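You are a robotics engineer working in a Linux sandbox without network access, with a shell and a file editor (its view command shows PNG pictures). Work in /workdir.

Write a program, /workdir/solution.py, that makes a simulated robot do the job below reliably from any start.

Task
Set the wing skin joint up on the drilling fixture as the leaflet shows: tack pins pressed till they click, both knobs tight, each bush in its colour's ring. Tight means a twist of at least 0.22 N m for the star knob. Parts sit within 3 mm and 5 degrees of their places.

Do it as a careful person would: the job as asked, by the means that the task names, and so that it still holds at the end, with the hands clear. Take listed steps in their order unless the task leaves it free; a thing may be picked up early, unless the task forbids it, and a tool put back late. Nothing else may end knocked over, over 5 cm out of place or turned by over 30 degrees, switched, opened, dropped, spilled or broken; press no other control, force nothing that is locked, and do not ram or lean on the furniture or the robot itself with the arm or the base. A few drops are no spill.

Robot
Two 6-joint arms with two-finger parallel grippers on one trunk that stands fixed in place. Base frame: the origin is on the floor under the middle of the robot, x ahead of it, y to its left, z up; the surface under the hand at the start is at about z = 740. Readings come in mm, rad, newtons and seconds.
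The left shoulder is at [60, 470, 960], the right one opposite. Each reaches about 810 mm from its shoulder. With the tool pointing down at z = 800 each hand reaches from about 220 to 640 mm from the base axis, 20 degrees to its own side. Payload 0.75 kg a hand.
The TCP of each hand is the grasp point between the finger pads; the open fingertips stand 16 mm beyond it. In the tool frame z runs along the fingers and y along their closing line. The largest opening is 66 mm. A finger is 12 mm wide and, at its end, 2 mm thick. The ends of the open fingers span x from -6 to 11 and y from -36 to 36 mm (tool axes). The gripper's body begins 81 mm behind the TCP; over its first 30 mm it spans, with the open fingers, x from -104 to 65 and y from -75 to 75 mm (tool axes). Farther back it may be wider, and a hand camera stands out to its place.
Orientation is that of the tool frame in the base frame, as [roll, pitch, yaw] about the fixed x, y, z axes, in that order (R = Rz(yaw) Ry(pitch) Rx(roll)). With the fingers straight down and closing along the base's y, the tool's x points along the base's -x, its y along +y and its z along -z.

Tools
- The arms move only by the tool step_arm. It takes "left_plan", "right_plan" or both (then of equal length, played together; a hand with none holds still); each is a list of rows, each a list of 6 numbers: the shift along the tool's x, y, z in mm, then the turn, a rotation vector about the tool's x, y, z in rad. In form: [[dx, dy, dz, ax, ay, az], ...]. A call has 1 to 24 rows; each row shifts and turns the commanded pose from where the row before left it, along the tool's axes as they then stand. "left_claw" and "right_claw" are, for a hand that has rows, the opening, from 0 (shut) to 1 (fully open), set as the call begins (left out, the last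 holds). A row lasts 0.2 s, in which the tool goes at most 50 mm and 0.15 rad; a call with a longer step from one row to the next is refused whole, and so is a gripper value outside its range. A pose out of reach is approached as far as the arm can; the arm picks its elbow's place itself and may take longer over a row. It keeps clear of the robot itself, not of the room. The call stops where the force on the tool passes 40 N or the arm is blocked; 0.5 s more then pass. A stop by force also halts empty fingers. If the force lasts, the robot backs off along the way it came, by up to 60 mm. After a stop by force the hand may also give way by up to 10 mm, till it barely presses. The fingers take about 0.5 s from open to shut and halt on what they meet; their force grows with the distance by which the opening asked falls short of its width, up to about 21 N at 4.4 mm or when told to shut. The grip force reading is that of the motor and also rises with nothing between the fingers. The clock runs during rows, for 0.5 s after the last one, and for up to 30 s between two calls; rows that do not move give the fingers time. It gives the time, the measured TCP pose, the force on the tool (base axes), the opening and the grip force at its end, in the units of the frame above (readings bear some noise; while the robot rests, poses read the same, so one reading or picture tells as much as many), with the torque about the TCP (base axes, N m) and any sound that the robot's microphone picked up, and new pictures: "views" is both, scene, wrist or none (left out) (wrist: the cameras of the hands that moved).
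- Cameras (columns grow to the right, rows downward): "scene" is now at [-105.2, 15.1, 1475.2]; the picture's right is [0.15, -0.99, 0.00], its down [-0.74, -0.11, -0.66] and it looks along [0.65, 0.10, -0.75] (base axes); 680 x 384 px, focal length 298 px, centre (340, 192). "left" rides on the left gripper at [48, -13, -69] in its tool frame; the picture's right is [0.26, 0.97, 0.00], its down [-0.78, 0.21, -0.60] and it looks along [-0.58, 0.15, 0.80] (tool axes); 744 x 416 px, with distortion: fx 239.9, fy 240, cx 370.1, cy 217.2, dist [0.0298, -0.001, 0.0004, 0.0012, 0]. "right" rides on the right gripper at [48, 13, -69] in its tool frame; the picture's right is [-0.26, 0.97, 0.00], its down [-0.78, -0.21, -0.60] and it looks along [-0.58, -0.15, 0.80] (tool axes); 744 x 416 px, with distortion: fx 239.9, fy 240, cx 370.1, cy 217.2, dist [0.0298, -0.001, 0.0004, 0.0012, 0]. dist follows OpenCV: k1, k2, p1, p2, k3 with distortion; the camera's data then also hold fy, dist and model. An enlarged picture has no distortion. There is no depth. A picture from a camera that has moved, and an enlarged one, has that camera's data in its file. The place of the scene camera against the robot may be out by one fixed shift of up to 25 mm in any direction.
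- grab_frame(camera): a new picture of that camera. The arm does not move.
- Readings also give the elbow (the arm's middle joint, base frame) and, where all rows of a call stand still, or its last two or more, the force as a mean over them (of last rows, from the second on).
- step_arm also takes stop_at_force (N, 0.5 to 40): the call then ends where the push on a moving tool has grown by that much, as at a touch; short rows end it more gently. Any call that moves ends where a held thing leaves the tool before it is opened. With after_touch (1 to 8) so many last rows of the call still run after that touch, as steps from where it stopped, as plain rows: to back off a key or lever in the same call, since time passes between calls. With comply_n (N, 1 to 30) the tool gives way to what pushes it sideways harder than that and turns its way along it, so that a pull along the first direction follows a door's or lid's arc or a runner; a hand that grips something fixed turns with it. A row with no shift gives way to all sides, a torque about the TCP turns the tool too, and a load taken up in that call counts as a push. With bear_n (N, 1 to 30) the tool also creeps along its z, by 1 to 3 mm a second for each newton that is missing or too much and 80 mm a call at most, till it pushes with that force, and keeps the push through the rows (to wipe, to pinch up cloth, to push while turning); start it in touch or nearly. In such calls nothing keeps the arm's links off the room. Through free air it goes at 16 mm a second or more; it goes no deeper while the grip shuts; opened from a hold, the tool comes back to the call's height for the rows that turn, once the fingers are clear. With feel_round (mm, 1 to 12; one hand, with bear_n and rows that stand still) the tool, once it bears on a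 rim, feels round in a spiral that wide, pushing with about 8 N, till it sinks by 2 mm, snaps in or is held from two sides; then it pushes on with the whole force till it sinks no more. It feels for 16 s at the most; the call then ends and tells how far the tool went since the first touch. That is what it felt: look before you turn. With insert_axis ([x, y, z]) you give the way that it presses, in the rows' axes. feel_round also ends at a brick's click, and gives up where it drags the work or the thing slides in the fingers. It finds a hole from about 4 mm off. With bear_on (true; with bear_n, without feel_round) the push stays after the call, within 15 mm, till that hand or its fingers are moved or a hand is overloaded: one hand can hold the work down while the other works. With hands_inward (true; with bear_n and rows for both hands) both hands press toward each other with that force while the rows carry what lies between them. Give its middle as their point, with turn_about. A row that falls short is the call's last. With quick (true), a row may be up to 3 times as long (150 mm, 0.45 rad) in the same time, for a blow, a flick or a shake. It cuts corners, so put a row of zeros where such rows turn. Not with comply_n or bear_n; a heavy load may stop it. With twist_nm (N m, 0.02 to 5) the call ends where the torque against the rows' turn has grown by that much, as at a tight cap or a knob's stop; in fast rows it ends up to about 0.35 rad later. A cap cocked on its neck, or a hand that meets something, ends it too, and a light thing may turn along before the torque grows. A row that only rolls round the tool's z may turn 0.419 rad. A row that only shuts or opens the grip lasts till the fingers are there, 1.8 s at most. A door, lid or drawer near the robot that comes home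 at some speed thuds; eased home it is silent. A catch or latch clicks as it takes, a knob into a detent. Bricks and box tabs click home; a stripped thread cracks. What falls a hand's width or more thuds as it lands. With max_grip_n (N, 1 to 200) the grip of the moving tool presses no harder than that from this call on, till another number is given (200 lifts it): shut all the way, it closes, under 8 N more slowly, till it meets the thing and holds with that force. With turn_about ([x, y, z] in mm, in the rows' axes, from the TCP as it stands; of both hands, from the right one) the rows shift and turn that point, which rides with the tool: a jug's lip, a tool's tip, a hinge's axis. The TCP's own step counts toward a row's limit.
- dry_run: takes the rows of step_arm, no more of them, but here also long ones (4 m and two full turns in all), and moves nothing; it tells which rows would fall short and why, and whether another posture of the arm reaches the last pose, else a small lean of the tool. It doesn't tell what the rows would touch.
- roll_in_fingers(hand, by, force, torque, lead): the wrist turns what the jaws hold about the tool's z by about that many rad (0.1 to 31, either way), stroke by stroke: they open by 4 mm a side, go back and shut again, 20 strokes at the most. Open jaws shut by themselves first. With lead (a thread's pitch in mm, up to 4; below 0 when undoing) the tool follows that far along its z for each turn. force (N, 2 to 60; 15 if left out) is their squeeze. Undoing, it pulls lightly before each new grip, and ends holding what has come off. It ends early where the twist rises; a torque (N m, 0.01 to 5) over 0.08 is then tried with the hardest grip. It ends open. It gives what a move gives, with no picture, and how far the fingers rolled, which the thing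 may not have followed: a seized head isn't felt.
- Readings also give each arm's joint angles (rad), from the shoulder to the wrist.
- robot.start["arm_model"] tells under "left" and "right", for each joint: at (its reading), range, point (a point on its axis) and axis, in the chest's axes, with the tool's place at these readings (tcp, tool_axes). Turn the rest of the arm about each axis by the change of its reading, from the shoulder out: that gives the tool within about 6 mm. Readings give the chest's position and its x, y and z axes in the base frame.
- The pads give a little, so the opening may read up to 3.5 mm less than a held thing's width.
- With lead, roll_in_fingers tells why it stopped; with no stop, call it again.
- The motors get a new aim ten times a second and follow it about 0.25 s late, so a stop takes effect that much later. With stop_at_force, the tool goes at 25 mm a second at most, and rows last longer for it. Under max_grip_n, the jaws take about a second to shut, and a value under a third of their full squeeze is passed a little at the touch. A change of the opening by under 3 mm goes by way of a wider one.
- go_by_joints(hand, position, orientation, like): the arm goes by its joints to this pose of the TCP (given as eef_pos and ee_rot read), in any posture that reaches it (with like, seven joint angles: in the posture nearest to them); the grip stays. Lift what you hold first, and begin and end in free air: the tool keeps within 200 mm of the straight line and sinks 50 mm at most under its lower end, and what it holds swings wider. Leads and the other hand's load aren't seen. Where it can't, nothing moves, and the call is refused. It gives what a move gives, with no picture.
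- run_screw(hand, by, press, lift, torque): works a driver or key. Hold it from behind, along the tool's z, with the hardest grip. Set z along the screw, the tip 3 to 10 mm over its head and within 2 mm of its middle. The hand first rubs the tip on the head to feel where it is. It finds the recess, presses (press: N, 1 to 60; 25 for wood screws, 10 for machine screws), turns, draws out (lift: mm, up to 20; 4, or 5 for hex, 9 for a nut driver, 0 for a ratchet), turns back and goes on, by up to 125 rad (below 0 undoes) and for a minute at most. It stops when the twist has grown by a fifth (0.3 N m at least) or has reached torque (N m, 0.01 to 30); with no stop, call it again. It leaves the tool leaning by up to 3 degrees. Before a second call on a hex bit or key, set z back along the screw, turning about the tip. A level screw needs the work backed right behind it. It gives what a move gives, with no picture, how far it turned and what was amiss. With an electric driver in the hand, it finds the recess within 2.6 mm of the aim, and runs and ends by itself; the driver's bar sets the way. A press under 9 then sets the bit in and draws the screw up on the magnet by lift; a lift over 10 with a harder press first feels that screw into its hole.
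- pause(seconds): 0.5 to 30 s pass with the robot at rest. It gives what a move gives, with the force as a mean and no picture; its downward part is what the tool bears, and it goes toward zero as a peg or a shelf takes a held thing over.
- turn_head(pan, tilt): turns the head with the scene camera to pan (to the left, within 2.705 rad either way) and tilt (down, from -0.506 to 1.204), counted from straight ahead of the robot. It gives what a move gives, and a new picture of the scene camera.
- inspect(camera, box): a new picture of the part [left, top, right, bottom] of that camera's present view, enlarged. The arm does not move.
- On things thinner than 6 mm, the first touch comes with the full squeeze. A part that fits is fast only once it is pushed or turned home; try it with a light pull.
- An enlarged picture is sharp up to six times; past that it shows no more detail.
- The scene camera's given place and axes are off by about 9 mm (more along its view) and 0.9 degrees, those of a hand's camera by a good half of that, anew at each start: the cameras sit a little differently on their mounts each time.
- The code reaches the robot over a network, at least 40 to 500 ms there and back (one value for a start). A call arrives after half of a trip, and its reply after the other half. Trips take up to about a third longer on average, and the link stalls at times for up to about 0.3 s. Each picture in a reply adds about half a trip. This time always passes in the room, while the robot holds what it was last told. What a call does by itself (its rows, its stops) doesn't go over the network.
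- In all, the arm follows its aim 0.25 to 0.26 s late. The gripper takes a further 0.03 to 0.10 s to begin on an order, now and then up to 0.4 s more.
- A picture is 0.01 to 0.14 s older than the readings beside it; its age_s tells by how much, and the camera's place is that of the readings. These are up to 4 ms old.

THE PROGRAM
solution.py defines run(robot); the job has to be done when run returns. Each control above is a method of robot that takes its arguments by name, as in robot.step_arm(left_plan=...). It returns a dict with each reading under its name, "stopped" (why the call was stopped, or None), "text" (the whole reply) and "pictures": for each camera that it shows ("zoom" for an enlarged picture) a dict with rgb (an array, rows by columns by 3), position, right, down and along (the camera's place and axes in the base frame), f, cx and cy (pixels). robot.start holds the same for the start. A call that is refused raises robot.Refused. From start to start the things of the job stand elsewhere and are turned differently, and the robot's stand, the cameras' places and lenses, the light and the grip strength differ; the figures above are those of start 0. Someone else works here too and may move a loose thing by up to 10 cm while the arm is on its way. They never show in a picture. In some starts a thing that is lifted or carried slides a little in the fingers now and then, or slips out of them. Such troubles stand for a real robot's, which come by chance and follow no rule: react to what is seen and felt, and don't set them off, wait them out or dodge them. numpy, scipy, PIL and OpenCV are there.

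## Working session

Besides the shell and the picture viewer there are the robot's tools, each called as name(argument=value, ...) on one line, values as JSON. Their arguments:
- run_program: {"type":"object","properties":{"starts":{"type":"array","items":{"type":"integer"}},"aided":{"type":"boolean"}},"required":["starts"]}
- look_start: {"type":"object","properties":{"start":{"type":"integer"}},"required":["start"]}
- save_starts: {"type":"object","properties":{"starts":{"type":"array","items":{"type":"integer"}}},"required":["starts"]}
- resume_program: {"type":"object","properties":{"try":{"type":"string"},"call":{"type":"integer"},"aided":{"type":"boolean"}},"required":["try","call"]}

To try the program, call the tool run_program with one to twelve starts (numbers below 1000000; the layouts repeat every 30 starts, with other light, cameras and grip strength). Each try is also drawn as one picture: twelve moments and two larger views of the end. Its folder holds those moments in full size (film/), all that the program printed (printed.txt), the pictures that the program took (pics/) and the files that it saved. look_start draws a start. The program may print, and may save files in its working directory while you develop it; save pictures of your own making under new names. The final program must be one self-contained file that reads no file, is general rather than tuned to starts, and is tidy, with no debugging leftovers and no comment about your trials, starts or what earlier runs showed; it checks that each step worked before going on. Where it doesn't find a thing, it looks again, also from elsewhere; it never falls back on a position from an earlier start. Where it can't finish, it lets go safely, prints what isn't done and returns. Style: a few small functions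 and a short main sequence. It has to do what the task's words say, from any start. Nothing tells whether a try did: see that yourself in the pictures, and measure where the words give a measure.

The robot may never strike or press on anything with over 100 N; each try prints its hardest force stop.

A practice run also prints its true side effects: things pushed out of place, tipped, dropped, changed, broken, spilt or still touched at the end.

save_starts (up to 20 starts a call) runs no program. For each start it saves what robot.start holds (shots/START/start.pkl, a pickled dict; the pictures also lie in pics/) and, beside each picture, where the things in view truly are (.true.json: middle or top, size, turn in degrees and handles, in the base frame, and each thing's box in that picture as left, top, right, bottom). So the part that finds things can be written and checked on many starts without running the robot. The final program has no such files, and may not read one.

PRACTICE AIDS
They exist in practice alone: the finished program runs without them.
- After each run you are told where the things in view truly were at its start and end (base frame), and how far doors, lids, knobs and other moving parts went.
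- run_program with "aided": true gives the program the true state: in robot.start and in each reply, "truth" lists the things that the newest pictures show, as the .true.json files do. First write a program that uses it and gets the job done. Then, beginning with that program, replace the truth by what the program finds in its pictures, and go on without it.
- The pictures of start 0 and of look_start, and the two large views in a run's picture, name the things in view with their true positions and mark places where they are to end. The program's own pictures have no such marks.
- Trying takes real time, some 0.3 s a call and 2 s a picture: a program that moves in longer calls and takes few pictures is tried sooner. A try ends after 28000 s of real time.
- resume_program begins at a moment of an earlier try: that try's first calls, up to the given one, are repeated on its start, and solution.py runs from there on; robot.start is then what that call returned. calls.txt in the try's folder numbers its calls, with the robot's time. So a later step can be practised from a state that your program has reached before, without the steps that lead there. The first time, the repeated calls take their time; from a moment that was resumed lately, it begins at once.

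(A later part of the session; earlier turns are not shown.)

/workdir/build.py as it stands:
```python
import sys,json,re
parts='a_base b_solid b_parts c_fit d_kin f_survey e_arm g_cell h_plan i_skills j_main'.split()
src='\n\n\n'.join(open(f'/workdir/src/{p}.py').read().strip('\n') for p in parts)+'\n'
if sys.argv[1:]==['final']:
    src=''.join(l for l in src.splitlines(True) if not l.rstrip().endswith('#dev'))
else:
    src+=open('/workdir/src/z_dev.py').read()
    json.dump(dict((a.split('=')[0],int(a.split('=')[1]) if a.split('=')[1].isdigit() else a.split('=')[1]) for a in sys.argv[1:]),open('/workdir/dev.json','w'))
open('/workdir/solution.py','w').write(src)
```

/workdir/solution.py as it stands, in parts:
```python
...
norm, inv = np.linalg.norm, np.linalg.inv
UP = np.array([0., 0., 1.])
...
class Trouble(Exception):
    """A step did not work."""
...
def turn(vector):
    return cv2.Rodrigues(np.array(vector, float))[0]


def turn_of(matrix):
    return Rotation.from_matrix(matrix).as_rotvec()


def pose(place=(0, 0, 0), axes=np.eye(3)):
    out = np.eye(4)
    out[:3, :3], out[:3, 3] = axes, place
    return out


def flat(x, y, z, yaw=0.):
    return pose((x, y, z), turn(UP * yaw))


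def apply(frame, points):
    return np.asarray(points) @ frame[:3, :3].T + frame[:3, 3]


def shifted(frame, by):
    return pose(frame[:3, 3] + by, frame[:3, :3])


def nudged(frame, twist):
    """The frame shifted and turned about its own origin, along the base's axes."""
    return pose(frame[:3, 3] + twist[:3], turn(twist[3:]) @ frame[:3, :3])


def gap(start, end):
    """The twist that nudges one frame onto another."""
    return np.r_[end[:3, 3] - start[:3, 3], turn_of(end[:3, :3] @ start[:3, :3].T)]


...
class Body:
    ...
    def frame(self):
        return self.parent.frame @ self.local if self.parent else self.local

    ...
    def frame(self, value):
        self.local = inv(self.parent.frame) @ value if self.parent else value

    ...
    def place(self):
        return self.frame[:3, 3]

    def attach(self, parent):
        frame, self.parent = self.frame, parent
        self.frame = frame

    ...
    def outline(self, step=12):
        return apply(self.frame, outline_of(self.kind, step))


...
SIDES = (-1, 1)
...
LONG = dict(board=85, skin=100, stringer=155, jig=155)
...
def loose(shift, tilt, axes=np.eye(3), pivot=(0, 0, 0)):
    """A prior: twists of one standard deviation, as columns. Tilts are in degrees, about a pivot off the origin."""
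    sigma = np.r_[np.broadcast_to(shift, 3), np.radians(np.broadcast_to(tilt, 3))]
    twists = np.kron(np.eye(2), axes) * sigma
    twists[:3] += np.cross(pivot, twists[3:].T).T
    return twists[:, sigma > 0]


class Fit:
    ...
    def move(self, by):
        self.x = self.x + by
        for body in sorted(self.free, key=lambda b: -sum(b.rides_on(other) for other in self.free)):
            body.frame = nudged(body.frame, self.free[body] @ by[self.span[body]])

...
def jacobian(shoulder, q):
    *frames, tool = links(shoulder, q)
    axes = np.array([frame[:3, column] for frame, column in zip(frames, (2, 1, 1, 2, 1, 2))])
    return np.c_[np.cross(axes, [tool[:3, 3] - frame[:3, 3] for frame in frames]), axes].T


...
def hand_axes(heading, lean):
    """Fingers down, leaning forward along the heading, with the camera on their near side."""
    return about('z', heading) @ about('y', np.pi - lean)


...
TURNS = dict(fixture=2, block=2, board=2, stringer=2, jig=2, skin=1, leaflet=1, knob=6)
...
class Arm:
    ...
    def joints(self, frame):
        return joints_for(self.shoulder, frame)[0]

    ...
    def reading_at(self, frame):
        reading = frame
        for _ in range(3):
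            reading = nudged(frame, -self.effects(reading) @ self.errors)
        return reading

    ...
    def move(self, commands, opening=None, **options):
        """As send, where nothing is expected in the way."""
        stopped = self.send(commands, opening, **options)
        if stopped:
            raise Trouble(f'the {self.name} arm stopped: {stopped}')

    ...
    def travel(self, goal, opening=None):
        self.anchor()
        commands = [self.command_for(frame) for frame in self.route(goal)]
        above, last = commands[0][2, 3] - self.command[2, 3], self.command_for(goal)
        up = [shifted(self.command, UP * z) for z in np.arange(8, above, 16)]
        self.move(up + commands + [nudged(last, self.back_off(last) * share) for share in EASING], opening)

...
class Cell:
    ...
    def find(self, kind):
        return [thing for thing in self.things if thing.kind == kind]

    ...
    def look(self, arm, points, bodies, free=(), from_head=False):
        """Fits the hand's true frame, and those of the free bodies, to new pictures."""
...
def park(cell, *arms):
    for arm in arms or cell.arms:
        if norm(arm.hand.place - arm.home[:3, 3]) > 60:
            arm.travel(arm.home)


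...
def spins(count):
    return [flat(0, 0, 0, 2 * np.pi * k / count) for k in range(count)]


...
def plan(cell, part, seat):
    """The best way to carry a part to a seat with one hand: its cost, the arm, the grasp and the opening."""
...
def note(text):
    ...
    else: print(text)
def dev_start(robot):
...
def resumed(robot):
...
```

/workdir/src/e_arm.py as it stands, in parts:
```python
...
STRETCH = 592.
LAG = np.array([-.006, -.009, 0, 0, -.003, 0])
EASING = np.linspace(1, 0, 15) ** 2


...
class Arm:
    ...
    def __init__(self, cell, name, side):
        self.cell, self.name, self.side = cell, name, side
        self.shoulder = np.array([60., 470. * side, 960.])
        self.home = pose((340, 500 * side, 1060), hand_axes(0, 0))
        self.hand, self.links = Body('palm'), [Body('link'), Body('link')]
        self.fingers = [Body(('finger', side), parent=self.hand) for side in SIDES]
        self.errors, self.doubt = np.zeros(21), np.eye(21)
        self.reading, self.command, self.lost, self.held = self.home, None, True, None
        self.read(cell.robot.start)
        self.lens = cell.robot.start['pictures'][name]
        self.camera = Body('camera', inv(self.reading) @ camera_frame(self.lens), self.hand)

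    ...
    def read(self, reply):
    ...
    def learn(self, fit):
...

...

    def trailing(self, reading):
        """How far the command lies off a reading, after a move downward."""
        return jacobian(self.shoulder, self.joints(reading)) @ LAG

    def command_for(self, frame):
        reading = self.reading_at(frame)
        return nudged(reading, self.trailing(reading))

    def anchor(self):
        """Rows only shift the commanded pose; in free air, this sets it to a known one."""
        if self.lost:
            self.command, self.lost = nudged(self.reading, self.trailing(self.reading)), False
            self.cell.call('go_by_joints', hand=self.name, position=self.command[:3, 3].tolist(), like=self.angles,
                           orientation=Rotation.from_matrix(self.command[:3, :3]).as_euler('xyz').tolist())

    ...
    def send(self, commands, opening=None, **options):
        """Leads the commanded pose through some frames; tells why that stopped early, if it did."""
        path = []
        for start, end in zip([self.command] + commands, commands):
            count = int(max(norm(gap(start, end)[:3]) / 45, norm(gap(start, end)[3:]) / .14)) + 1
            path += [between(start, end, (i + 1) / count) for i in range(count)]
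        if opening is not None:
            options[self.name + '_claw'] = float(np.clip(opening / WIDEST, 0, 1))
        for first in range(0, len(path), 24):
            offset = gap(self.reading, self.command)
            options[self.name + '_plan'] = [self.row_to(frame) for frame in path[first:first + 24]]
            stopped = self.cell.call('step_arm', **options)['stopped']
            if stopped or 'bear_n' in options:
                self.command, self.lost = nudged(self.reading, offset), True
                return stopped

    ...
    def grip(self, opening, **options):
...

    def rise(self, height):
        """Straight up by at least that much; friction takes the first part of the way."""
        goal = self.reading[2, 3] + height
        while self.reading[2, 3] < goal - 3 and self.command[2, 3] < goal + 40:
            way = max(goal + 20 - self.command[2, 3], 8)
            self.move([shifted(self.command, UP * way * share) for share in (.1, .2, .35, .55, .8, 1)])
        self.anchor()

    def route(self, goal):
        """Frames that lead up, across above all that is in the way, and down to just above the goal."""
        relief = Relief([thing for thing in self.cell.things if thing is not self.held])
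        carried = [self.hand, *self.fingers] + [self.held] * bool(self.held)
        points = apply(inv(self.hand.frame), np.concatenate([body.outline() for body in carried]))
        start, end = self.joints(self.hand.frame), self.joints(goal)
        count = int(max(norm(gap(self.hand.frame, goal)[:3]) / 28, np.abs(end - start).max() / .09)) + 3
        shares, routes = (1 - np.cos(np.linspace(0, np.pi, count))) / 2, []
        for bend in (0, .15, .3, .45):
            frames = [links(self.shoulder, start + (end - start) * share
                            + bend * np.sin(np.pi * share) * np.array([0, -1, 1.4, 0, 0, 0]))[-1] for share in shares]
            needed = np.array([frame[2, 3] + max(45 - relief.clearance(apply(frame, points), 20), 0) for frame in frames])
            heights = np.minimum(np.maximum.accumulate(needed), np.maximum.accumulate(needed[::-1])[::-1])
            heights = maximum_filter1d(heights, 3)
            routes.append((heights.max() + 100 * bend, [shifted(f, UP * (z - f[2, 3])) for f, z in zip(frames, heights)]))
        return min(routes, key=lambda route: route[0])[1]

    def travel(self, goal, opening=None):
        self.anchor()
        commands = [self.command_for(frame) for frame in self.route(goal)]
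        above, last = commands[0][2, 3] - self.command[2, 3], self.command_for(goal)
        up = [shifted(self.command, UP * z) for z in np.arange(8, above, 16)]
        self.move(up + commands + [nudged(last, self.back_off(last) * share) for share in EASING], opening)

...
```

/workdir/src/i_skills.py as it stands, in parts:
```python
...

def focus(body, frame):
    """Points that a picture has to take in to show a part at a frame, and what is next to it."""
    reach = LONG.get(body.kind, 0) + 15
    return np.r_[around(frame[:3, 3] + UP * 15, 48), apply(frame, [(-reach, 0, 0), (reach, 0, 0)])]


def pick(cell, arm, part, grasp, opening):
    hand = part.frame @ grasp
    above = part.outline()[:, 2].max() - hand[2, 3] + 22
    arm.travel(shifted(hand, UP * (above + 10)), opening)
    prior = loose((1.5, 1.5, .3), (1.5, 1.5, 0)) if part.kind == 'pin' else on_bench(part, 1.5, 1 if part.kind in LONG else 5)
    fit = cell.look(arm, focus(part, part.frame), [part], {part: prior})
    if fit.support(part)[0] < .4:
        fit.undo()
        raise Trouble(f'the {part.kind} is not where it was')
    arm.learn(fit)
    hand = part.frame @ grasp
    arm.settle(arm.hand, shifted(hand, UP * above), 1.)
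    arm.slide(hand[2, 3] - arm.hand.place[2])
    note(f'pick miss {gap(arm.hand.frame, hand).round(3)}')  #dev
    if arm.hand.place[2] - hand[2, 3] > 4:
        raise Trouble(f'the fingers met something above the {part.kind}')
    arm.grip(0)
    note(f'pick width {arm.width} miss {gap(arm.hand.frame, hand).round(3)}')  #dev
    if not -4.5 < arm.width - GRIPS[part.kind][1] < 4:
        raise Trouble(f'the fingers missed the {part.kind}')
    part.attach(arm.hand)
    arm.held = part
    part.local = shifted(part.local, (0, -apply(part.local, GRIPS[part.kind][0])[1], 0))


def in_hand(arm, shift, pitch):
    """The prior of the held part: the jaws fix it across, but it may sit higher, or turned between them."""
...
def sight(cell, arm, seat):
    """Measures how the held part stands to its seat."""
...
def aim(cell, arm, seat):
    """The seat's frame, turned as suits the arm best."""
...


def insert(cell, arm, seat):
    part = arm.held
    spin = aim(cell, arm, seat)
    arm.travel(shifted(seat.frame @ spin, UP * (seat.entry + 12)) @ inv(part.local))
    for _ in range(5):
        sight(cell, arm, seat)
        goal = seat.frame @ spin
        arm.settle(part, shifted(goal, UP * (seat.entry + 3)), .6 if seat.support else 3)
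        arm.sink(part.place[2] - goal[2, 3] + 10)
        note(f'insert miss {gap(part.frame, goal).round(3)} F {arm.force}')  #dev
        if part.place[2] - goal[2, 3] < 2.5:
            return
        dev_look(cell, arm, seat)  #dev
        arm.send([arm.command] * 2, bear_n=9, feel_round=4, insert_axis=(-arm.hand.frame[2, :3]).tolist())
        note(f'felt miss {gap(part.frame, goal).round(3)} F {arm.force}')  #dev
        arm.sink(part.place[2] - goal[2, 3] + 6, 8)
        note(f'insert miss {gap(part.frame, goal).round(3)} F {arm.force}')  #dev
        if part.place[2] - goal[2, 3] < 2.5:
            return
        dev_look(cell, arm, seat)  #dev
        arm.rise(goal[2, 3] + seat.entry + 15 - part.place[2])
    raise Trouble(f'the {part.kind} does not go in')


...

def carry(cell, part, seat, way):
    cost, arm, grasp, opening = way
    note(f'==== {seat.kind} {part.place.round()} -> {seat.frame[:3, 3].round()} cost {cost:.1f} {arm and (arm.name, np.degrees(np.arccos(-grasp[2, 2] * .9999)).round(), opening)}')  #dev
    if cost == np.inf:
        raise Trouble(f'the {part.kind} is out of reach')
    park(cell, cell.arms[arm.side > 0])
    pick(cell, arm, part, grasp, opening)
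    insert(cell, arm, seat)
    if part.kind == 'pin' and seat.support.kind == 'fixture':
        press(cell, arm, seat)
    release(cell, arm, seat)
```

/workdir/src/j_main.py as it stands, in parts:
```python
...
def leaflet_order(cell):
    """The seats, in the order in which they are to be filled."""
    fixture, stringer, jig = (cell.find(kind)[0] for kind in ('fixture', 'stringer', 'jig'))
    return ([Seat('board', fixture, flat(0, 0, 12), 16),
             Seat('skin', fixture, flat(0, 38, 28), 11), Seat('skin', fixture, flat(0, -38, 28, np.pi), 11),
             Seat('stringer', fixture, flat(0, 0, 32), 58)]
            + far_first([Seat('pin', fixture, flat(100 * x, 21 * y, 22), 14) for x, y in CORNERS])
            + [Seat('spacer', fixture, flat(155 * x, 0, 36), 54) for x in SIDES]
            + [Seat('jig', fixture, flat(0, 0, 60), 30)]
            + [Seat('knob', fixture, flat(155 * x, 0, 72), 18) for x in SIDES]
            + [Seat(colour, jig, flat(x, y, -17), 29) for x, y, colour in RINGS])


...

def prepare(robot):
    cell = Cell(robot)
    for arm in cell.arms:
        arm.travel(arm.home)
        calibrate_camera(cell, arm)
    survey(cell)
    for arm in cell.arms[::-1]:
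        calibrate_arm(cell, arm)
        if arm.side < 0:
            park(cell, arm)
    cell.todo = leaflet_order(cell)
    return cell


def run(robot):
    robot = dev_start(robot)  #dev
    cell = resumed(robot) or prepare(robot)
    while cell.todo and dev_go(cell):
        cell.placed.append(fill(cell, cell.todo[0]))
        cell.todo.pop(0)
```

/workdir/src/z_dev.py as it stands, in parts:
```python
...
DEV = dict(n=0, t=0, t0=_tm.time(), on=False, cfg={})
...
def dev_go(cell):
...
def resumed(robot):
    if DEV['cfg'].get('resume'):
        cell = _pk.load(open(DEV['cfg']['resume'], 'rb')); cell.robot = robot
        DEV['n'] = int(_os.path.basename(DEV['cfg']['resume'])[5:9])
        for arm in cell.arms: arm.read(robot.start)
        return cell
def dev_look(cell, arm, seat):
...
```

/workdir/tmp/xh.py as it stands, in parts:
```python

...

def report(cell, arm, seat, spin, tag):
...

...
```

resume_program(try="014_start3", call=119)

```text
start 3: the program ran to its end; ended at 404 s after 29 calls; force stops 0; side effects: dj splice is still touched; picture: runs/018_start3/film.png
truly, at the start (base frame, mm): backing board middle [316.0, 325.0, 748.0], turned -87.0 degrees; skin panel middle [525.0, 303.0, 752.0], turned 154.0 degrees; skin panel middle [595.0, 546.0, 752.0], turned 1.0 degrees; primed splice stringer middle [312.0, 43.0, 752.0], turned -85.0 degrees; drill jig bar middle [466.0, -216.0, 746.0], turned 0.0 degrees; blue slip bush middle [575.0, -476.0, 761.0], turned -38.0 degrees; blue slip bush middle [369.0, -277.0, 761.0], turned -102.0 degrees; yellow slip bush middle [685.0, -168.0, 761.0], turned -92.0 degrees; yellow slip bush middle [708.0, -374.0, 761.0], turned 111.0 degrees; white slip bush middle [284.0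, -359.0, 761.0], turned 116.0 degrees; white slip bush middle [590.0, -156.0, 761.0], turned 28.0 degrees; brass spacer middle [403.0, -69.0, 752.0], turned -118.0 degrees; brass spacer middle [282.0, -277.0, 752.0], turned 67.0 degrees; copper tack pin middle [423.0, -320.0, 784.0], turned -90.0 degrees; copper tack pin middle [423.0, -370.0, 784.0], turned -90.0 degrees; copper tack pin middle [469.0, -320.0, 784.0], turned -90.0 degrees
truly, at the end (base frame, mm): backing board middle [499.0, 40.0, 760.0], turned -90.0 degrees; skin panel middle [461.0, 40.0, 780.0], turned 90.0 degrees; skin panel middle [538.0, 40.0, 780.0], turned -90.0 degrees; primed splice stringer middle [497.0, 39.0, 834.0], turned -90.0 degrees; drill jig bar middle [466.0, -216.0, 746.0], turned 0.0 degrees; blue slip bush middle [575.0, -476.0, 761.0], turned -38.0 degrees; blue slip bush middle [369.0, -277.0, 761.0], turned -102.0 degrees; yellow slip bush middle [685.0, -168.0, 761.0], turned -92.0 degrees; yellow slip bush middle [708.0, -374.0, 761.0], turned 111.0 degrees; white slip bush middle [284.0, -359.0, 761.0], turned 116.0 degrees; white slip bush middle [590.0, -156.0, 761.0], turned 28.0 degrees; brass spacer middle [403.0, -69.0, 752.0], turned -118.0 degrees; brass spacer middle [282.0, -277.0, 752.0], turned 67.0 degrees; copper tack pin middle [423.0, -320.0, 784.0], turned -90.0 degrees; copper tack pin middle [423.0, -370.0, 784.0], turned -90.0 degrees; copper tack pin middle [469.0, -320.0, 784.0], turned -90.0 degrees
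```

```bash
cd /workdir && grep -v ' look ' runs/018_start3/out.txt | cut -c1-200; ls runs/018_start3
```

```text
 122    339     5 settle palm off 1.19 miss [-0.6  1.  -9.4] [-7. -2. -7.]
 123    344     7 settle palm off 1.32 miss [-0.1 -1.3  1.1] [-7. -3. -3.]
 124    348     8 settle palm off 0.50 miss [-0.2  0.5  0.1] [-7.  1.  2.]
 126    351    10 pick miss [ 1.681 -0.373  0.547 -0.008 -0.001  0.003]
 127    353    11 pick width 3.7 miss [ 1.571 -0.087  0.854 -0.007 -0.001 -0.001]
 132    362    19 in hand [-0.533  0.07   0.248 -0.002 -0.016 -0.002] hand [ 1.76  -0.272 -0.94  -0.002  0.013  0.001]
 132    362    19 @ hover s [1.9 1.9] l [2.2 2.1] z [66.7 64.9] pred z [64.8 68.8] roll -0.28 lead [-2.6 -3.4  7.4] F [2.  0.1 1.4]
 132    362    19 settle stringer off 2.95 miss [ 2.2 -1.9 -3.8] [  6. -22.   0.]
 133    368    22 settle stringer off 1.67 miss [-1.2  0.1 -1.4] [ 9. -4.  3.]
 134    372    24 settle stringer off 0.97 miss [0.2 0.6 0.7] [ 3. -5. -3.]
 136    372    27 in hand [-0.205 -0.028  0.082 -0.001 -0.001  0.001] hand [ 0.26  -0.232 -1.284 -0.002  0.002 -0.002]
 136    372    27 @ hover s [-1.1 -1.1] l [-0.   0.1] z [60.9 59.1] pred z [61.7 60.8] roll -0.29 lead [-1.7 -2.8  7.2] F [-2.5 -3.1  1.2]
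 136    372    27 settle stringer off 1.13 miss [0.1 1.1 2. ] [ 6. -5. -1.]
 137    378    30 settle stringer off 1.98 miss [ 1.4 -1.1  4.2] [  4. -15.  -2.]
 138    382    32 settle stringer off 2.31 miss [-1.1 -0.9  1.3] [ 3. -4.  6.]
 139    386    34 settle stringer off 1.96 miss [-1.2  1.5 -0.5] [ 1.  0. -0.]
 140    391    37 settle stringer off 1.30 miss [-0.2 -1.3  2.9] [ 0. -5. -0.]
 141    395    39 settle stringer off 1.16 miss [ 0.8 -0.2  1.5] [ 2. -8. -2.]
 145    398    44 in hand [ 0.216  0.004 -0.129  0.001  0.004 -0.   ] hand [0.111 0.051 0.471 0.001 0.005 0.   ]
 145    398    44 @ down s [-1. -1.] l [-0.9  0.2] z [55.7 53.8] pred z [56.  52.6] roll -0.30 lead [-1.6 -2.   3.9] F [0.5 0.2 5.8]
 146    403    47    stopped: stopped in row 2 (left hand): it sank and bears again, or is held from two sides; the commanded pose is now th
 146    403    47    text: the left tool went since the first touch: [1.6, 0.1, -5.7]
 148    403    50 in hand [-0.155 -0.1   -0.038  0.011  0.009  0.001] hand [ 0.225  0.041  0.193 -0.001  0.002  0.   ]
 148    403    50 @ felt s [-1. -1.] l [-1.4 -2.6] z [49.5 48.7] pred z [50.8 47. ] roll -0.29 lead [-1.6 -2.   3.9] F [0.8 1.1 0.4]
calls.txt
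dbg
film
film.png
log.pkl
out.txt
pics
printed.txt
solution.py
state0132_16.pkl
state0145_16.pkl
state0148_16.pkl
```

```bash
cd /workdir && cat > tmp/x2.py <<'E'

def run(robot):
    robot = dev_start(robot)
    cell = resumed(robot)
    seat = cell.todo[0]; arm = cell.arms[0]; part = arm.held
    spin = min(spins(2), key=lambda s: norm(gap(seat.frame @ s, part.frame)[3:]))
    goal = seat.frame @ spin
    def carry_by(wanted, n=6):
        hand = wanted @ inv(part.frame) @ arm.hand.frame
        way = gap(arm.reading, arm.reading_at(hand))
        arm.move([nudged(arm.command, way * (k + 1) / n) for k in range(n)])
    for k in range(3):
        roll = turn_of((inv(goal) @ part.frame)[:3, :3])[0]
        carry_by(shifted(part.frame @ pose((0, 0, 0), turn((-roll / (3 - k), 0, 0))), -UP * 4))
        report(cell, arm, seat, spin, 'unroll')
    for k in range(5):
        carry_by(shifted(part.frame, -UP * 10))
        report(cell, arm, seat, spin, 'down')
E
python build.py resume=/workdir/runs/018_start3/state0148_16.pkl && cat tmp/xh.py tmp/x2.py >> solution.py; tail -5 runs/018_start3/calls.txt | cut -c1-100
```

```text
144 398.4 s inspect
145 398.8 s inspect
146 403.4 s step_arm
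147 403.6 s inspect
148 404.0 s inspect
```

resume_program(try="018_start3", call=148)

```text
start 3: the program ran to its end; ended at 435 s after 24 calls; force stops 0; side effects: dj splice is still touched; picture: runs/019_start3/film.png
truly, at the start (base frame, mm): backing board middle [316.0, 325.0, 748.0], turned -87.0 degrees; skin panel middle [525.0, 303.0, 752.0], turned 154.0 degrees; skin panel middle [595.0, 546.0, 752.0], turned 1.0 degrees; primed splice stringer middle [312.0, 43.0, 752.0], turned -85.0 degrees; drill jig bar middle [466.0, -216.0, 746.0], turned 0.0 degrees; blue slip bush middle [575.0, -476.0, 761.0], turned -38.0 degrees; blue slip bush middle [369.0, -277.0, 761.0], turned -102.0 degrees; yellow slip bush middle [685.0, -168.0, 761.0], turned -92.0 degrees; yellow slip bush middle [708.0, -374.0, 761.0], turned 111.0 degrees; white slip bush middle [284.0, -359.0, 761.0], turned 116.0 degrees; white slip bush middle [590.0, -156.0, 761.0], turned 28.0 degrees; brass spacer middle [403.0, -69.0, 752.0], turned -118.0 degrees; brass spacer middle [282.0, -277.0, 752.0], turned 67.0 degrees; copper tack pin middle [423.0, -320.0, 784.0], turned -90.0 degrees; copper tack pin middle [423.0, -370.0, 784.0], turned -90.0 degrees; copper tack pin middle [469.0, -320.0, 784.0], turned -90.0 degrees
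truly, at the end (base frame, mm): backing board middle [499.0, 40.0, 760.0], turned -90.0 degrees; skin panel middle [461.0, 40.0, 780.0], turned 90.0 degrees; skin panel middle [538.0, 40.0, 780.0], turned -90.0 degrees; primed splice stringer middle [501.0, 39.0, 784.0], turned -90.0 degrees; drill jig bar middle [466.0, -216.0, 746.0], turned 0.0 degrees; blue slip bush middle [575.0, -476.0, 761.0], turned -38.0 degrees; blue slip bush middle [369.0, -277.0, 761.0], turned -102.0 degrees; yellow slip bush middle [685.0, -168.0, 761.0], turned -92.0 degrees; yellow slip bush middle [708.0, -374.0, 761.0], turned 111.0 degrees; white slip bush middle [284.0, -359.0, 761.0], turned 116.0 degrees; white slip bush middle [590.0, -156.0, 761.0], turned 28.0 degrees; brass spacer middle [403.0, -69.0, 752.0], turned -118.0 degrees; brass spacer middle [282.0, -277.0, 752.0], turned 67.0 degrees; copper tack pin middle [423.0, -320.0, 784.0], turned -90.0 degrees; copper tack pin middle [423.0, -370.0, 784.0], turned -90.0 degrees; copper tack pin middle [469.0, -320.0, 784.0], turned -90.0 degrees
```

```bash
cd /workdir && grep -v ' look ' runs/019_start3/out.txt | cut -c1-200
```

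```text
 151    410    40 in hand [ 0.031  0.142  0.146 -0.01  -0.001  0.002] hand [0.24  0.085 0.081 0.001 0.    0.001]
 151    410    40 @ unroll s [0.5 0.5] l [-1.4 -1.5] z [37.2 39.2] pred z [37.1 39.3] roll -0.21 lead [-2.5 -2.8 10.8] F [8.2 9.2 0.1]
 154    413    44 in hand [-0.163 -0.025  0.372  0.     0.003 -0.001] hand [-0.195  0.105  0.549 -0.002 -0.006  0.   ]
 154    413    44 @ unroll s [0.5 0.5] l [-1. -1.] z [31.8 34.7] pred z [31.6 34.3] roll -0.12 lead [-2.6 -3.  12.2] F [10.2 12.4 -0.3]
 157    416    49 in hand [ 0.155  0.019 -0.092 -0.001  0.001  0.001] hand [ 0.214 -0.055 -0.188  0.     0.001 -0.   ]
 157    416    49 @ unroll s [0.5 0.5] l [-0.6 -0.4] z [27.  30.4] pred z [27.3 30.5] roll -0.00 lead [-2.4 -3.6 12.6] F [10.6 13.5 -1.6]
 160    420    54 in hand [ 0.291 -0.05  -0.033  0.001  0.001  0.002] hand [-0.021  0.021 -0.511 -0.     0.    -0.001]
 160    420    54 @ down s [0.3 0.3] l [-1.3 -0.5] z [18.8 22.2] pred z [19.5 22.7] roll 0.00 lead [-2.  -2.9 10.3] F [6.  7.1 1. ]
 163    423    59 in hand [-0.162 -0.012 -0.049  0.001 -0.002  0.002] hand [ 0.016 -0.     0.159  0.001 -0.001 -0.002]
 163    423    59 @ down s [-0.6 -0.6] l [-1.5 -1.7] z [11.9 14.1] pred z [11.4 14. ] roll 0.00 lead [-1.2 -2.2  8.1] F [1.5 0.8 2.3]
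 166    427    64 in hand [-0.238 -0.003  0.062 -0.001 -0.002  0.001] hand [-0.074  0.014  0.034  0.    -0.002 -0.001]
 166    427    64 @ down s [-0.6 -0.6] l [-1. -2.] z [2.9 4.3] pred z [2.5 4.6] roll -0.00 lead [-1.4 -2.2  7.6] F [ 0.  -0.2  1.4]
 169    431    70 in hand [ 0.098 -0.    -0.237 -0.002  0.001 -0.003] hand [-0.034  0.037  0.448 -0.001  0.003 -0.001]
 169    431    70 @ down s [-0.7 -0.7] l [-1.2 -2. ] z [ 0.  -0.8] pred z [-0.6 -1.4] roll 0.00 lead [-1.3 -1.8  2.3] F [-0.3 -2.3  9.9]
 172    434    78 in hand [ 0.405 -0.011 -1.504 -0.     0.007 -0.001] hand [-0.223  0.152  0.501  0.     0.001  0.   ]
 172    434    78 @ down s [-0.7 -0.7] l [-1.2 -2.1] z [-0.1 -0.8] pred z [-0.7 -3.6] roll 0.00 lead [-0.3 -1.5 -6. ] F [17.1 17.8 16.9]
```

```bash
cd /workdir && cat > tmp/x3.py <<'E'

def run(robot):
    robot = dev_start(robot)
    cell = resumed(robot)
    data = []
    for arm in cell.arms:
        for x, y, head, lean in ((500, 60, .8, .3), (330, 300, .3, 0), (560, 500, 0, .4), (480, -20, 1.5, .6), (300, 100, 1.5, .2)):
            arm.travel(pose((x, y * arm.side, 900), hand_axes(-head * arm.side, lean)))
            def rec(tag):
                data.append((arm.side, tag, arm.reading.copy(), arm.command.copy()))
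                note(f'{arm.name} {tag} q {arm.joints(arm.reading).round(2)} lag {((arm.joints(arm.command) - arm.joints(arm.reading)) * 1e3).round()} cart {gap(arm.reading, arm.command)[:3].round(1)}')
            arm.move([shifted(arm.command, -UP * z) for z in (3, 7, 11, 15, 18, 20)]); rec('down')
            arm.move([shifted(arm.command, UP * z) for z in (5, 10, 16, 22, 28, 34, 40, 45, 48, 50)]); rec('up  ')
        park(cell, arm)
    _pk.dump(data, open('lag.pkl', 'wb'))
E
python build.py resume=/workdir/runs/014_start3/state0119_16.pkl && cat tmp/xh.py tmp/x3.py >> solution.py
```

```text
(no output)
```

resume_program(try="014_start3", call=119)

```text
start 3: the program ran to its end; ended at 473 s after 44 calls; force stops 0; side effects: none; picture: runs/020_start3/film.png
truly, at the start (base frame, mm): backing board middle [316.0, 325.0, 748.0], turned -87.0 degrees; skin panel middle [525.0, 303.0, 752.0], turned 154.0 degrees; skin panel middle [595.0, 546.0, 752.0], turned 1.0 degrees; primed splice stringer middle [312.0, 43.0, 752.0], turned -85.0 degrees; drill jig bar middle [466.0, -216.0, 746.0], turned 0.0 degrees; blue slip bush middle [575.0, -476.0, 761.0], turned -38.0 degrees; blue slip bush middle [369.0, -277.0, 761.0], turned -102.0 degrees; yellow slip bush middle [685.0, -168.0, 761.0], turned -92.0 degrees; yellow slip bush middle [708.0, -374.0, 761.0], turned 111.0 degrees; white slip bush middle [284.0, -359.0, 761.0], turned 116.0 degrees; white slip bush middle [590.0, -156.0, 761.0], turned 28.0 degrees; brass spacer middle [403.0, -69.0, 752.0], turned -118.0 degrees; brass spacer middle [282.0, -277.0, 752.0], turned 67.0 degrees; copper tack pin middle [423.0, -320.0, 784.0], turned -90.0 degrees; copper tack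 pin middle [423.0, -370.0, 784.0], turned -90.0 degrees; copper tack pin middle [469.0, -320.0, 784.0], turned -90.0 degrees
truly, at the end (base frame, mm): backing board middle [499.0, 40.0, 760.0], turned -90.0 degrees; skin panel middle [461.0, 40.0, 780.0], turned 90.0 degrees; skin panel middle [538.0, 40.0, 780.0], turned -90.0 degrees; primed splice stringer middle [312.0, 43.0, 752.0], turned -85.0 degrees; drill jig bar middle [466.0, -216.0, 746.0], turned 0.0 degrees; blue slip bush middle [575.0, -476.0, 761.0], turned -38.0 degrees; blue slip bush middle [369.0, -277.0, 761.0], turned -102.0 degrees; yellow slip bush middle [685.0, -168.0, 761.0], turned -92.0 degrees; yellow slip bush middle [708.0, -374.0, 761.0], turned 111.0 degrees; white slip bush middle [284.0, -359.0, 761.0], turned 116.0 degrees; white slip bush middle [590.0, -156.0, 761.0], turned 28.0 degrees; brass spacer middle [403.0, -69.0, 752.0], turned -118.0 degrees; brass spacer middle [282.0, -277.0, 752.0], turned 67.0 degrees; copper tack pin middle [423.0, -320.0, 784.0], turned -90.0 degrees; copper tack pin middle [423.0, -370.0, 784.0], turned -90.0 degrees; copper tack pin middle [469.0, -320.0, 784.0], turned -90.0 degrees
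```

```bash
cd /workdir && cut -c18-200 runs/020_start3/out.txt
```

```text
 left down q [-0.76  0.81  0.97  0.02  1.07  0.04] lag [ -6. -21.   1.   2.  -4.  -6.] cart [-0.5 -3.9 12.5]
 left up   q [-0.76  0.8   0.88  0.02  1.21  0.04] lag [ -5. -35. -30.   1.   6.  -1.] cart [ 2.8 -6.8 31.8]
 left down q [-0.57  0.08  2.11  0.03  0.94 -0.28] lag [-4. -4.  2.  1. -5. -7.] cart [-0.2 -1.2  0.8]
 left up   q [-0.57  0.01  2.04  0.03  1.11 -0.27] lag [ -4. -24. -15.  -1.  -0.  -5.] cart [ 4.1 -4.4 11.9]
 left down q [0.05 0.39 1.7  0.   0.64 0.06] lag [-5. -5. -3. -7. -5. 11.] cart [ 2.3 -3.2  4.1]
 left up   q [ 0.05  0.35  1.64 -0.    0.78  0.06] lag [ -3. -35. -14.  -3.  -2.   6.] cart [ 6.  -1.9 22.9]
 left down q [-0.76  0.9   0.86 -0.44  0.98  0.92] lag [-4. -6. -7. -7. -4.  6.] cart [-0.5 -4.2  7.3]
 left up   q [-0.75  0.89  0.77 -0.41  1.1   0.86] lag [ -4. -35. -25.  -3.   3.  -3.] cart [ 1.9 -6.1 32.4]
 left down q [-0.96  0.33  1.76 -0.1   0.88  0.6 ] lag [-5. -5. -2. -5. -1.  6.] cart [-1.7 -2.8  3.2]
 left up   q [-0.96  0.29  1.69 -0.09  1.02  0.59] lag [ -4. -32. -16.  -2.   0.  -2.] cart [ 1.8 -6.  19.2]
 right down q [ 0.74  0.8   0.96 -0.01  1.11 -0.07] lag [ -7. -10.   1.  -3.  -7.   5.] cart [ 4.5 -2.4  5.9]
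 right up   q [ 0.74  0.8   0.87 -0.01  1.24 -0.08] lag [ -7. -30. -34.  -3.   4.   4.] cart [ 8.9  1.6 29.7]
 right down q [ 0.55  0.07  2.12 -0.04  0.97  0.25] lag [-6.  1. -6.  1. -1.  3.] cart [ 3.1 -0.4  1.1]
 right up   q [ 0.55  0.    2.06 -0.04  1.13  0.25] lag [ -5. -14. -28.   3.   6.  -2.] cart [ 7.8  3.7 11.9]
 right down q [-0.06  0.4   1.7   0.    0.67 -0.09] lag [-6. -4. -9.  1.  0.  3.] cart [ 3.  -3.4  4.8]
 right up   q [-0.06  0.35  1.65  0.01  0.81 -0.09] lag [ -4. -30. -26.  -3.   4.   6.] cart [ 8.2 -3.1 23.6]
 right down q [ 0.74  0.9   0.87  0.44  1.01 -0.95] lag [ -9.   0. -21.   4.   2.  -0.] cart [ 7.1 -0.4  7.8]
 right up   q [ 0.74  0.9   0.77  0.41  1.13 -0.89] lag [ -8. -32. -35.  -0.   9.  10.] cart [ 8.5  1.2 33.3]
 right down q [ 0.94  0.33  1.77  0.1   0.91 -0.64] lag [-8. -4. -4.  2. -2. -7.] cart [ 3.9 -0.3  2.8]
 right up   q [ 0.94  0.28  1.72  0.09  1.04 -0.63] lag [ -8. -22. -32.  -1.   7.   4.] cart [ 8.5  5.5 18.9]
```

```bash
cd /workdir && cp -r src old/v2 && python - <<'E'
import re
p='/workdir/src/e_arm.py'; s=open(p).read()
s=s.replace("""LAG = np.array([-.006, -.009, 0, 0, -.003, 0])
""","""LAG = np.array([-.006, -.009, 0, 0, -.003, 0])
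REVERSAL = np.array([0, -.023, -.021, 0, .009, 0])
""")
s=s.replace("""        self.reading, self.command, self.lost, self.held = self.home, None, True, None
""","""        self.reading, self.command, self.rest, self.lost, self.held = self.home, None, None, True, None
""")
s=s.replace("""    def trailing(self, reading):
        \"\"\"How far the command lies off a reading, after a move downward.\"\"\"
        return jacobian(self.shoulder, self.joints(reading)) @ LAG

    def command_for(self, frame):
        reading = self.reading_at(frame)
        return nudged(reading, self.trailing(reading))
""","""    def twist(self, reading, turns):
        return jacobian(self.shoulder, self.joints(reading)) @ turns

    def command_for(self, frame):
        reading = self.reading_at(frame)
        return nudged(reading, self.twist(reading, LAG))

    def way_to(self, body, goal):
        \"\"\"The change of the reading that brings the hand, or what it holds, onto a frame.\"\"\"
        return gap(self.reading, self.reading_at(goal @ inv(body.frame) @ self.hand.frame))

    def poised(self, upward):
        \"\"\"The command under which friction just keeps the arm from sinking (0) or from rising (1).\"\"\"
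        return nudged(self.reading, self.rest + upward * self.twist(self.reading, REVERSAL))
""")
s=s.replace("""            self.command, self.lost = nudged(self.reading, self.trailing(self.reading)), False
""","""            self.rest, self.lost = self.twist(self.reading, LAG), False
            self.command = self.poised(0)
""")
s=s.replace("""            offset = gap(self.reading, self.command)
""","")
s=s.replace("self.command, self.lost = nudged(self.reading, offset), True","self.command, self.lost = self.poised(0), True")
a=s.index("    def rise(self, height):"); b=s.index("    def route(self, goal):")
s=s[:a]+s[b:]
a=s.index("    def travel(self, goal")
s=s[:a]+'''    def land(self, before, last, opening=None):
        """Comes down onto a commanded pose so that each joint's friction ends up on the same side every time."""
        sides = np.sign(self.joints(shifted(last, UP)) - self.joints(last))[[2, 2, 3, 2, 5]]
        back = np.r_[UP * 24, 0, 0, 0] + self.twist(last, np.r_[.018, sides * (-.012, .024, .012, -.012, .016)])
        self.move(before + [nudged(last, back * share) for share in (.6, 1)[:2 * (not before)] + EASING], opening)
        self.rest = gap(self.reading, self.command)

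    def travel(self, goal, opening=None):
        self.anchor()
        commands = [self.command_for(frame) for frame in self.route(goal)]
        up = [shifted(self.command, UP * z) for z in np.arange(8, commands[0][2, 3] - self.command[2, 3], 16)]
        self.land(up + commands, self.command_for(goal), opening)

    def settle(self, body, goal, tolerance):
        """Brings the hand, or what it holds, onto a frame."""
        half = LONG.get(body.kind, 0)
        slack = np.array([.006, .006, 0] if half else [.012, .012, .03])
        for tries in range(8):
            miss = gap(body.frame, goal)
            off = max(norm(miss[:2] + np.cross(miss[3:], goal[:3, 0] * half * side)[:2]) for side in SIDES)
            note(f'settle {body.kind} off {off:.2f} miss {miss[:3].round(1)} {(miss[3:] * 1e3).round()}')  #dev
            if off < tolerance * (1 + tries / 8) and -12 < miss[2] < 2.5 and norm(miss[3:5]) < .025:
                return
            miss[3:] -= np.clip(miss[3:], -slack, slack)
            miss *= 1 if tries == 0 else .7 if tries == 1 else .5
            self.land([], nudged(self.poised(0), self.way_to(body, nudged(body.frame, miss))))

    def slide(self, height, lead=12):
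        """Straight up or down by a height, or till something holds the soft arm back by the lead. Tells what is left."""
        way = self.way_to(self.hand, shifted(self.hand.frame, UP * height)) / abs(height)
        start, level, sent, left = self.poised(height > 0), self.reading[2, 3], 0, abs(height)
        while left > 1.5 + (height > 0) * 3 and sent + left - abs(height) < lead - 2.5:
            step = min(lead - (sent + left - abs(height)), left)
            self.move([nudged(start, way * (sent + step * share)) for share in (0, .2, .45, .7, .9, 1)[sent > 0:]])
            sent, left = sent + step, abs(height) - (self.reading[2, 3] - level) * np.sign(height)
        return left

    def feel(self, force, reach=4):
        """Presses straight down and feels round for a hole."""
        self.send([self.command] * 2, bear_n=force, feel_round=reach, insert_axis=(-self.hand.frame[2, :3]).tolist())
'''
s=s.replace("EASING = np.linspace(1, 0, 15) ** 2","EASING = tuple(np.linspace(1, 0, 15) ** 2)")
open(p,'w').write(s)

p='/workdir/src/i_skills.py'; s=open(p).read()
a=s.index("    arm.settle(arm.hand, shifted(hand, UP * above), 1.)"); b=s.index("    arm.grip(0)")
s=s[:a]+'''    arm.settle(arm.hand, shifted(hand, UP * above), 1.3)
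    if arm.slide(hand[2, 3] - arm.hand.place[2]) > 4:
        raise Trouble(f'the fingers met something above the {part.kind}')
'''+s[b:]
s=s.replace("""GRIPS[part.kind][0])[1], 0))
""","""GRIPS[part.kind][0])[1], 0))
    if arm.slide(30, 22) > 12:
        raise Trouble(f'the {part.kind} does not come up')
""")
a=s.index("def insert("); b=s.index("def carry(")
s=s[:a]+'''def heights(part, goal):
    """How far the ends of a part are above their places."""
    return np.array([(apply(part.frame, end) - apply(goal, end))[2] for end in np.outer(SIDES, (LONG.get(part.kind, 0), 0, 0))])


def catch_studs(cell, arm, seat, goal):
    """Rolled about its length, a bar wedges on a stud's tip, so its other end still bears while that feels for its stud."""
    for _ in range(3):
        arm.feel(9, 3)
        sight(cell, arm, seat)
        report(arm, goal, 'felt')  #dev
        if heights(arm.held, goal).max() < seat.entry - 3.2:
            return True
        if np.ptp(heights(arm.held, goal)) > 14:
            break
    return False


def level(arm, goal):
    for share in (1 / 3, 1 / 2, 1):
        roll = turn_of((inv(goal) @ arm.held.frame)[:3, :3]) * (share, 0, 0)
        way = arm.way_to(arm.held, shifted(arm.held.frame @ pose(axes=turn(-roll)), -UP * 3))
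        arm.move([nudged(arm.command, way * (k + 1) / 6) for k in range(6)])


def push_home(cell, arm, seat, goal):
    """Lowers the held part, feeling round where it is held up; tells whether it got to its seat."""
    part = arm.held
    for felt in range(3):
        if felt:
            arm.feel(9)
        if not felt or heights(part, goal).mean() > 2.5:
            arm.slide(-heights(part, goal).mean() - 9)
        if part.kind in LONG or abs(heights(part, goal).mean()) > 2.5:
            sight(cell, arm, seat)
        report(arm, goal, f'pushed {felt}')  #dev
        if heights(part, goal).max() < 2.5:
            return True
    return False


def insert(cell, arm, seat):
    """Brings the held part over its seat and works it in."""
    part, spin = arm.held, aim(cell, arm, seat)
    on_studs = part.kind in ('stringer', 'jig') and seat.support
    roll = ROLL * np.sign((seat.frame @ spin)[0, 1]) if on_studs else 0
    mouth = spin @ pose(UP * (seat.entry + 6), turn((roll, 0, 0)))
    arm.travel(shifted(seat.frame @ mouth, UP * 9) @ inv(part.local))
    for _ in range(5):
        sight(cell, arm, seat)
        goal = seat.frame @ spin
        arm.settle(part, seat.frame @ mouth, 1.2 if seat.support else 4)
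        if on_studs:
            arm.slide(seat.entry - heights(part, goal).mean() - 8)
            if catch_studs(cell, arm, seat, goal):
                level(arm, goal)
                if push_home(cell, arm, seat, goal):
                    return
        elif push_home(cell, arm, seat, goal):
            return
        if arm.slide(seat.entry + 14 - heights(part, goal).min(), 18) > 8:
            break
        arm.anchor()
    raise Trouble(f'the {part.kind} does not go in')


def release(cell, arm, seat):
    part = arm.held
    arm.held = None
    part.attach(None)
    arm.move([arm.poised(.4)] * 2)
    arm.grip(arm.width + 9)
    part.frame = min((seat.frame @ spin for spin in spins(TURNS[part.kind] if part.kind in LONG else 72)),
                     key=lambda frame: norm(gap(frame, part.frame)[3:]))
    arm.slide(part.outline()[:, 2].max() - arm.hand.place[2] + 32, 40)
    fit = cell.look(arm, focus(part, part.frame), [part, cell.things[0]] + cell.placed, {part: loose(1.5, 1 if part.kind in LONG else 3)})
    note(f'released {part.kind} off {gap(fit.first[part], part.frame).round(3)}')  #dev
    arm.learn(fit)
    part.local = fit.first[part]


def press(cell, arm, seat):
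    for k in range(6):
        arm.move([shifted(arm.command, -UP * z) for z in (2, 4, 6, 8, 8)])
        note(f'press {gap(arm.held.frame, seat.frame)[:3].round(2)} lead {gap(arm.reading, arm.command)[:3].round(1)} F {arm.force}')  #dev
        if 'click' in cell.reply['text']:
            break
    dev_look(cell, arm, seat)  #dev


'''+s[b:]
s=s.replace("def focus(body, frame):","ROLL = .32\n\n\ndef focus(body, frame):")
open(p,'w').write(s)

p='/workdir/src/j_main.py'; s=open(p).read()
s=s.replace("flat(0, 0, 32), 58)","flat(0, 0, 32), 56)").replace("36), 54)","36), 52)").replace("60), 30)","60), 28)").replace("72), 18)","72), 16)")
s=s.replace("""    cell = resumed(robot) or prepare(robot)
    while cell.todo and dev_go(cell):
""","""    cell = prepare(robot)
    while cell.todo:
        if not dev_go(cell): return  #dev
""").replace("""def prepare(robot):
""","""def prepare(robot):
    if DEV['cfg'].get('resume'): return resumed(robot)  #dev
""")
open(p,'w').write(s)
p='/workdir/src/z_dev.py'; s=open(p).read()
s=s.replace("""        for arm in cell.arms: arm.read(robot.start)
""","""        for arm in cell.arms:
            arm.read(robot.start)
            if getattr(arm, 'rest', None) is None: arm.rest = arm.twist(arm.reading, LAG)
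        seats = leaflet_order(cell); cell.todo = seats[len(seats) - len(cell.todo):]
        for part, seat in zip(cell.placed, seats):
            if part.kind in LONG: part.frame = min((seat.frame @ spin for spin in spins(TURNS[part.kind])), key=lambda frame: norm(gap(frame, part.frame)[3:]))
""")
s+='''
def report(arm, goal, tag):
    part = arm.held; h = LONG.get(part.kind, 0); pts = np.array([(-h, 0, 0), (h, 0, 0)])
    e = apply(inv(goal) @ part.frame, pts) - pts
    r = turn_of((inv(goal) @ part.frame)[:3, :3])
    note(f'@ {tag} s {e[0, 0]:.1f} l {e[:, 1].round(1)} z {e[:, 2].round(1)} roll {r[0]:.2f} {r[1]:.2f} F {(arm.force @ goal[:3, :3]).round(1)}')
'''
open(p,'w').write(s)
E
cat > tmp/x4.py <<'E'

def run(robot):
    robot = dev_start(robot)
    cell = resumed(robot)
    seat = cell.todo[0]
    part = cell.find(seat.kind)[0]
    cost, arm, grasp, opening = plan(cell, part, seat)
    pick(cell, arm, part, grasp, opening)
    spin = aim(cell, arm, seat)
    goal = seat.frame @ spin
    mouth = goal @ pose(UP * (seat.entry + 6), turn((ROLL * np.sign(goal[0, 1]), 0, 0)))
    arm.travel(shifted(mouth, UP * 9) @ inv(part.local))
    rng = np.random.default_rng(1)
    for k in range(10):
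        sight(cell, arm, seat)
        err = rng.standard_normal(3) * (1, 1, .005)
        arm.settle(part, nudged(mouth, np.r_[err[:2], 0, 0, 0, err[2]]), 1.2)
        report(arm, goal, f'#### {k}')
        arm.slide(seat.entry - heights(part, goal).mean() - 8)
        ok = catch_studs(cell, arm, seat, goal)
        left = arm.slide(seat.entry + 14 - heights(part, goal).min(), 18)
        note(f'@ ok {ok} left {left:.1f}')
        arm.anchor()
E
python build.py resume=/workdir/runs/014_start3/state0119_16.pkl && cat tmp/x4.py >> solution.py && python -c "import solution"
```

```text
(no output)
```

resume_program(try="014_start3", call=119)

```text
start 3: the program crashed; ended at 346 s after 5 calls; force stops 0; side effects: none; picture: runs/021_start3/film.png
truly, at the start (base frame, mm): backing board middle [316.0, 325.0, 748.0], turned -87.0 degrees; skin panel middle [525.0, 303.0, 752.0], turned 154.0 degrees; skin panel middle [595.0, 546.0, 752.0], turned 1.0 degrees; primed splice stringer middle [312.0, 43.0, 752.0], turned -85.0 degrees; drill jig bar middle [466.0, -216.0, 746.0], turned 0.0 degrees; blue slip bush middle [575.0, -476.0, 761.0], turned -38.0 degrees; blue slip bush middle [369.0, -277.0, 761.0], turned -102.0 degrees; yellow slip bush middle [685.0, -168.0, 761.0], turned -92.0 degrees; yellow slip bush middle [708.0, -374.0, 761.0], turned 111.0 degrees; white slip bush middle [284.0, -359.0, 761.0], turned 116.0 degrees; white slip bush middle [590.0, -156.0, 761.0], turned 28.0 degrees; brass spacer middle [403.0, -69.0, 752.0], turned -118.0 degrees; brass spacer middle [282.0, -277.0, 752.0], turned 67.0 degrees; copper tack pin middle [423.0, -320.0, 784.0], turned -90.0 degrees; copper tack pin middle [423.0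, -370.0, 784.0], turned -90.0 degrees; copper tack pin middle [469.0, -320.0, 784.0], turned -90.0 degrees
truly, at the end (base frame, mm): backing board middle [499.0, 40.0, 760.0], turned -90.0 degrees; skin panel middle [461.0, 40.0, 780.0], turned 90.0 degrees; skin panel middle [538.0, 40.0, 780.0], turned -90.0 degrees; primed splice stringer middle [312.0, 43.0, 752.0], turned -85.0 degrees; drill jig bar middle [466.0, -216.0, 746.0], turned 0.0 degrees; blue slip bush middle [575.0, -476.0, 761.0], turned -38.0 degrees; blue slip bush middle [369.0, -277.0, 761.0], turned -102.0 degrees; yellow slip bush middle [685.0, -168.0, 761.0], turned -92.0 degrees; yellow slip bush middle [708.0, -374.0, 761.0], turned 111.0 degrees; white slip bush middle [284.0, -359.0, 761.0], turned 116.0 degrees; white slip bush middle [590.0, -156.0, 761.0], turned 28.0 degrees; brass spacer middle [403.0, -69.0, 752.0], turned -118.0 degrees; brass spacer middle [282.0, -277.0, 752.0], turned 67.0 degrees; copper tack pin middle [423.0, -320.0, 784.0], turned -90.0 degrees; copper tack pin middle [423.0, -370.0, 784.0], turned -90.0 degrees; copper tack pin middle [469.0, -320.0, 784.0], turned -90.0 degrees
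Traceback (most recent call last):
  File "solution.py", line 1389, in run
    pick(cell, arm, part, grasp, opening)
    ~~~~^^^^^^^^^^^^^^^^^^^^^^^^^^^^^^^^^
  File "solution.py", line 1104, in pick
    if arm.slide(hand[2, 3] - arm.hand.place[2]) > 4:
       ~~~~~~~~~^^^^^^^^^^^^^^^^^^^^^^^^^^^^^^^^
  File "solution.py", line 849, in slide
    self.move([nudged(start, way * (sent + step * share)) for share in (0, .2, .45, .7, .9, 1)[sent > 0:]])
                                                                       ~~~~~~~~~~~~~~~~~~~~~~~^^^^^^^^^^^
TypeError: slice indices must be integers or None or have an __index__ method
```

```bash
cd /workdir && grep -E '@|text|pick' runs/021_start3/out.txt | cut -c1-160; tail -3 runs/021_start3/printed.txt
```

```text
    self.move([nudged(start, way * (sent + step * share)) for share in (0, .2, .45, .7, .9, 1)[sent > 0:]])
                                                                       ~~~~~~~~~~~~~~~~~~~~~~~^^^^^^^^^^^
TypeError: slice indices must be integers or None or have an __index__ method
```

```bash
cd /workdir && sed -i 's/for share in (0, .2, .45, .7, .9, 1)\[sent > 0:\]\])/for share in (.05, .25, .5, .7, .9, 1)])/' src/e_arm.py && python build.py resume=/workdir/runs/014_start3/state0119_16.pkl && cat tmp/x4.py >> solution.py && python -c "import solution"
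```

```text
(no output)
```

resume_program(try="014_start3", call=119)

```text
start 3: the program ran to its end; ended at 842 s after 165 calls; force stops 0; side effects: dj splice is still touched; picture: runs/022_start3/film.png
truly, at the start (base frame, mm): backing board middle [316.0, 325.0, 748.0], turned -87.0 degrees; skin panel middle [525.0, 303.0, 752.0], turned 154.0 degrees; skin panel middle [595.0, 546.0, 752.0], turned 1.0 degrees; primed splice stringer middle [312.0, 43.0, 752.0], turned -85.0 degrees; drill jig bar middle [466.0, -216.0, 746.0], turned 0.0 degrees; blue slip bush middle [575.0, -476.0, 761.0], turned -38.0 degrees; blue slip bush middle [369.0, -277.0, 761.0], turned -102.0 degrees; yellow slip bush middle [685.0, -168.0, 761.0], turned -92.0 degrees; yellow slip bush middle [708.0, -374.0, 761.0], turned 111.0 degrees; white slip bush middle [284.0, -359.0, 761.0], turned 116.0 degrees; white slip bush middle [590.0, -156.0, 761.0], turned 28.0 degrees; brass spacer middle [403.0, -69.0, 752.0], turned -118.0 degrees; brass spacer middle [282.0, -277.0, 752.0], turned 67.0 degrees; copper tack pin middle [423.0, -320.0, 784.0], turned -90.0 degrees; copper tack pin middle [423.0, -370.0, 784.0], turned -90.0 degrees; copper tack pin middle [469.0, -320.0, 784.0], turned -90.0 degrees
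truly, at the end (base frame, mm): backing board middle [499.0, 40.0, 760.0], turned -90.0 degrees; skin panel middle [461.0, 40.0, 780.0], turned 90.0 degrees; skin panel middle [538.0, 40.0, 780.0], turned -90.0 degrees; primed splice stringer middle [496.0, 41.0, 835.0], turned -90.0 degrees; drill jig bar middle [466.0, -216.0, 746.0], turned 0.0 degrees; blue slip bush middle [575.0, -476.0, 761.0], turned -38.0 degrees; blue slip bush middle [369.0, -277.0, 761.0], turned -102.0 degrees; yellow slip bush middle [685.0, -168.0, 761.0], turned -92.0 degrees; yellow slip bush middle [708.0, -374.0, 761.0], turned 111.0 degrees; white slip bush middle [284.0, -359.0, 761.0], turned 116.0 degrees; white slip bush middle [590.0, -156.0, 761.0], turned 28.0 degrees; brass spacer middle [403.0, -69.0, 752.0], turned -118.0 degrees; brass spacer middle [282.0, -277.0, 752.0], turned 67.0 degrees; copper tack pin middle [423.0, -320.0, 784.0], turned -90.0 degrees; copper tack pin middle [423.0, -370.0, 784.0], turned -90.0 degrees; copper tack pin middle [469.0, -320.0, 784.0], turned -90.0 degrees
```

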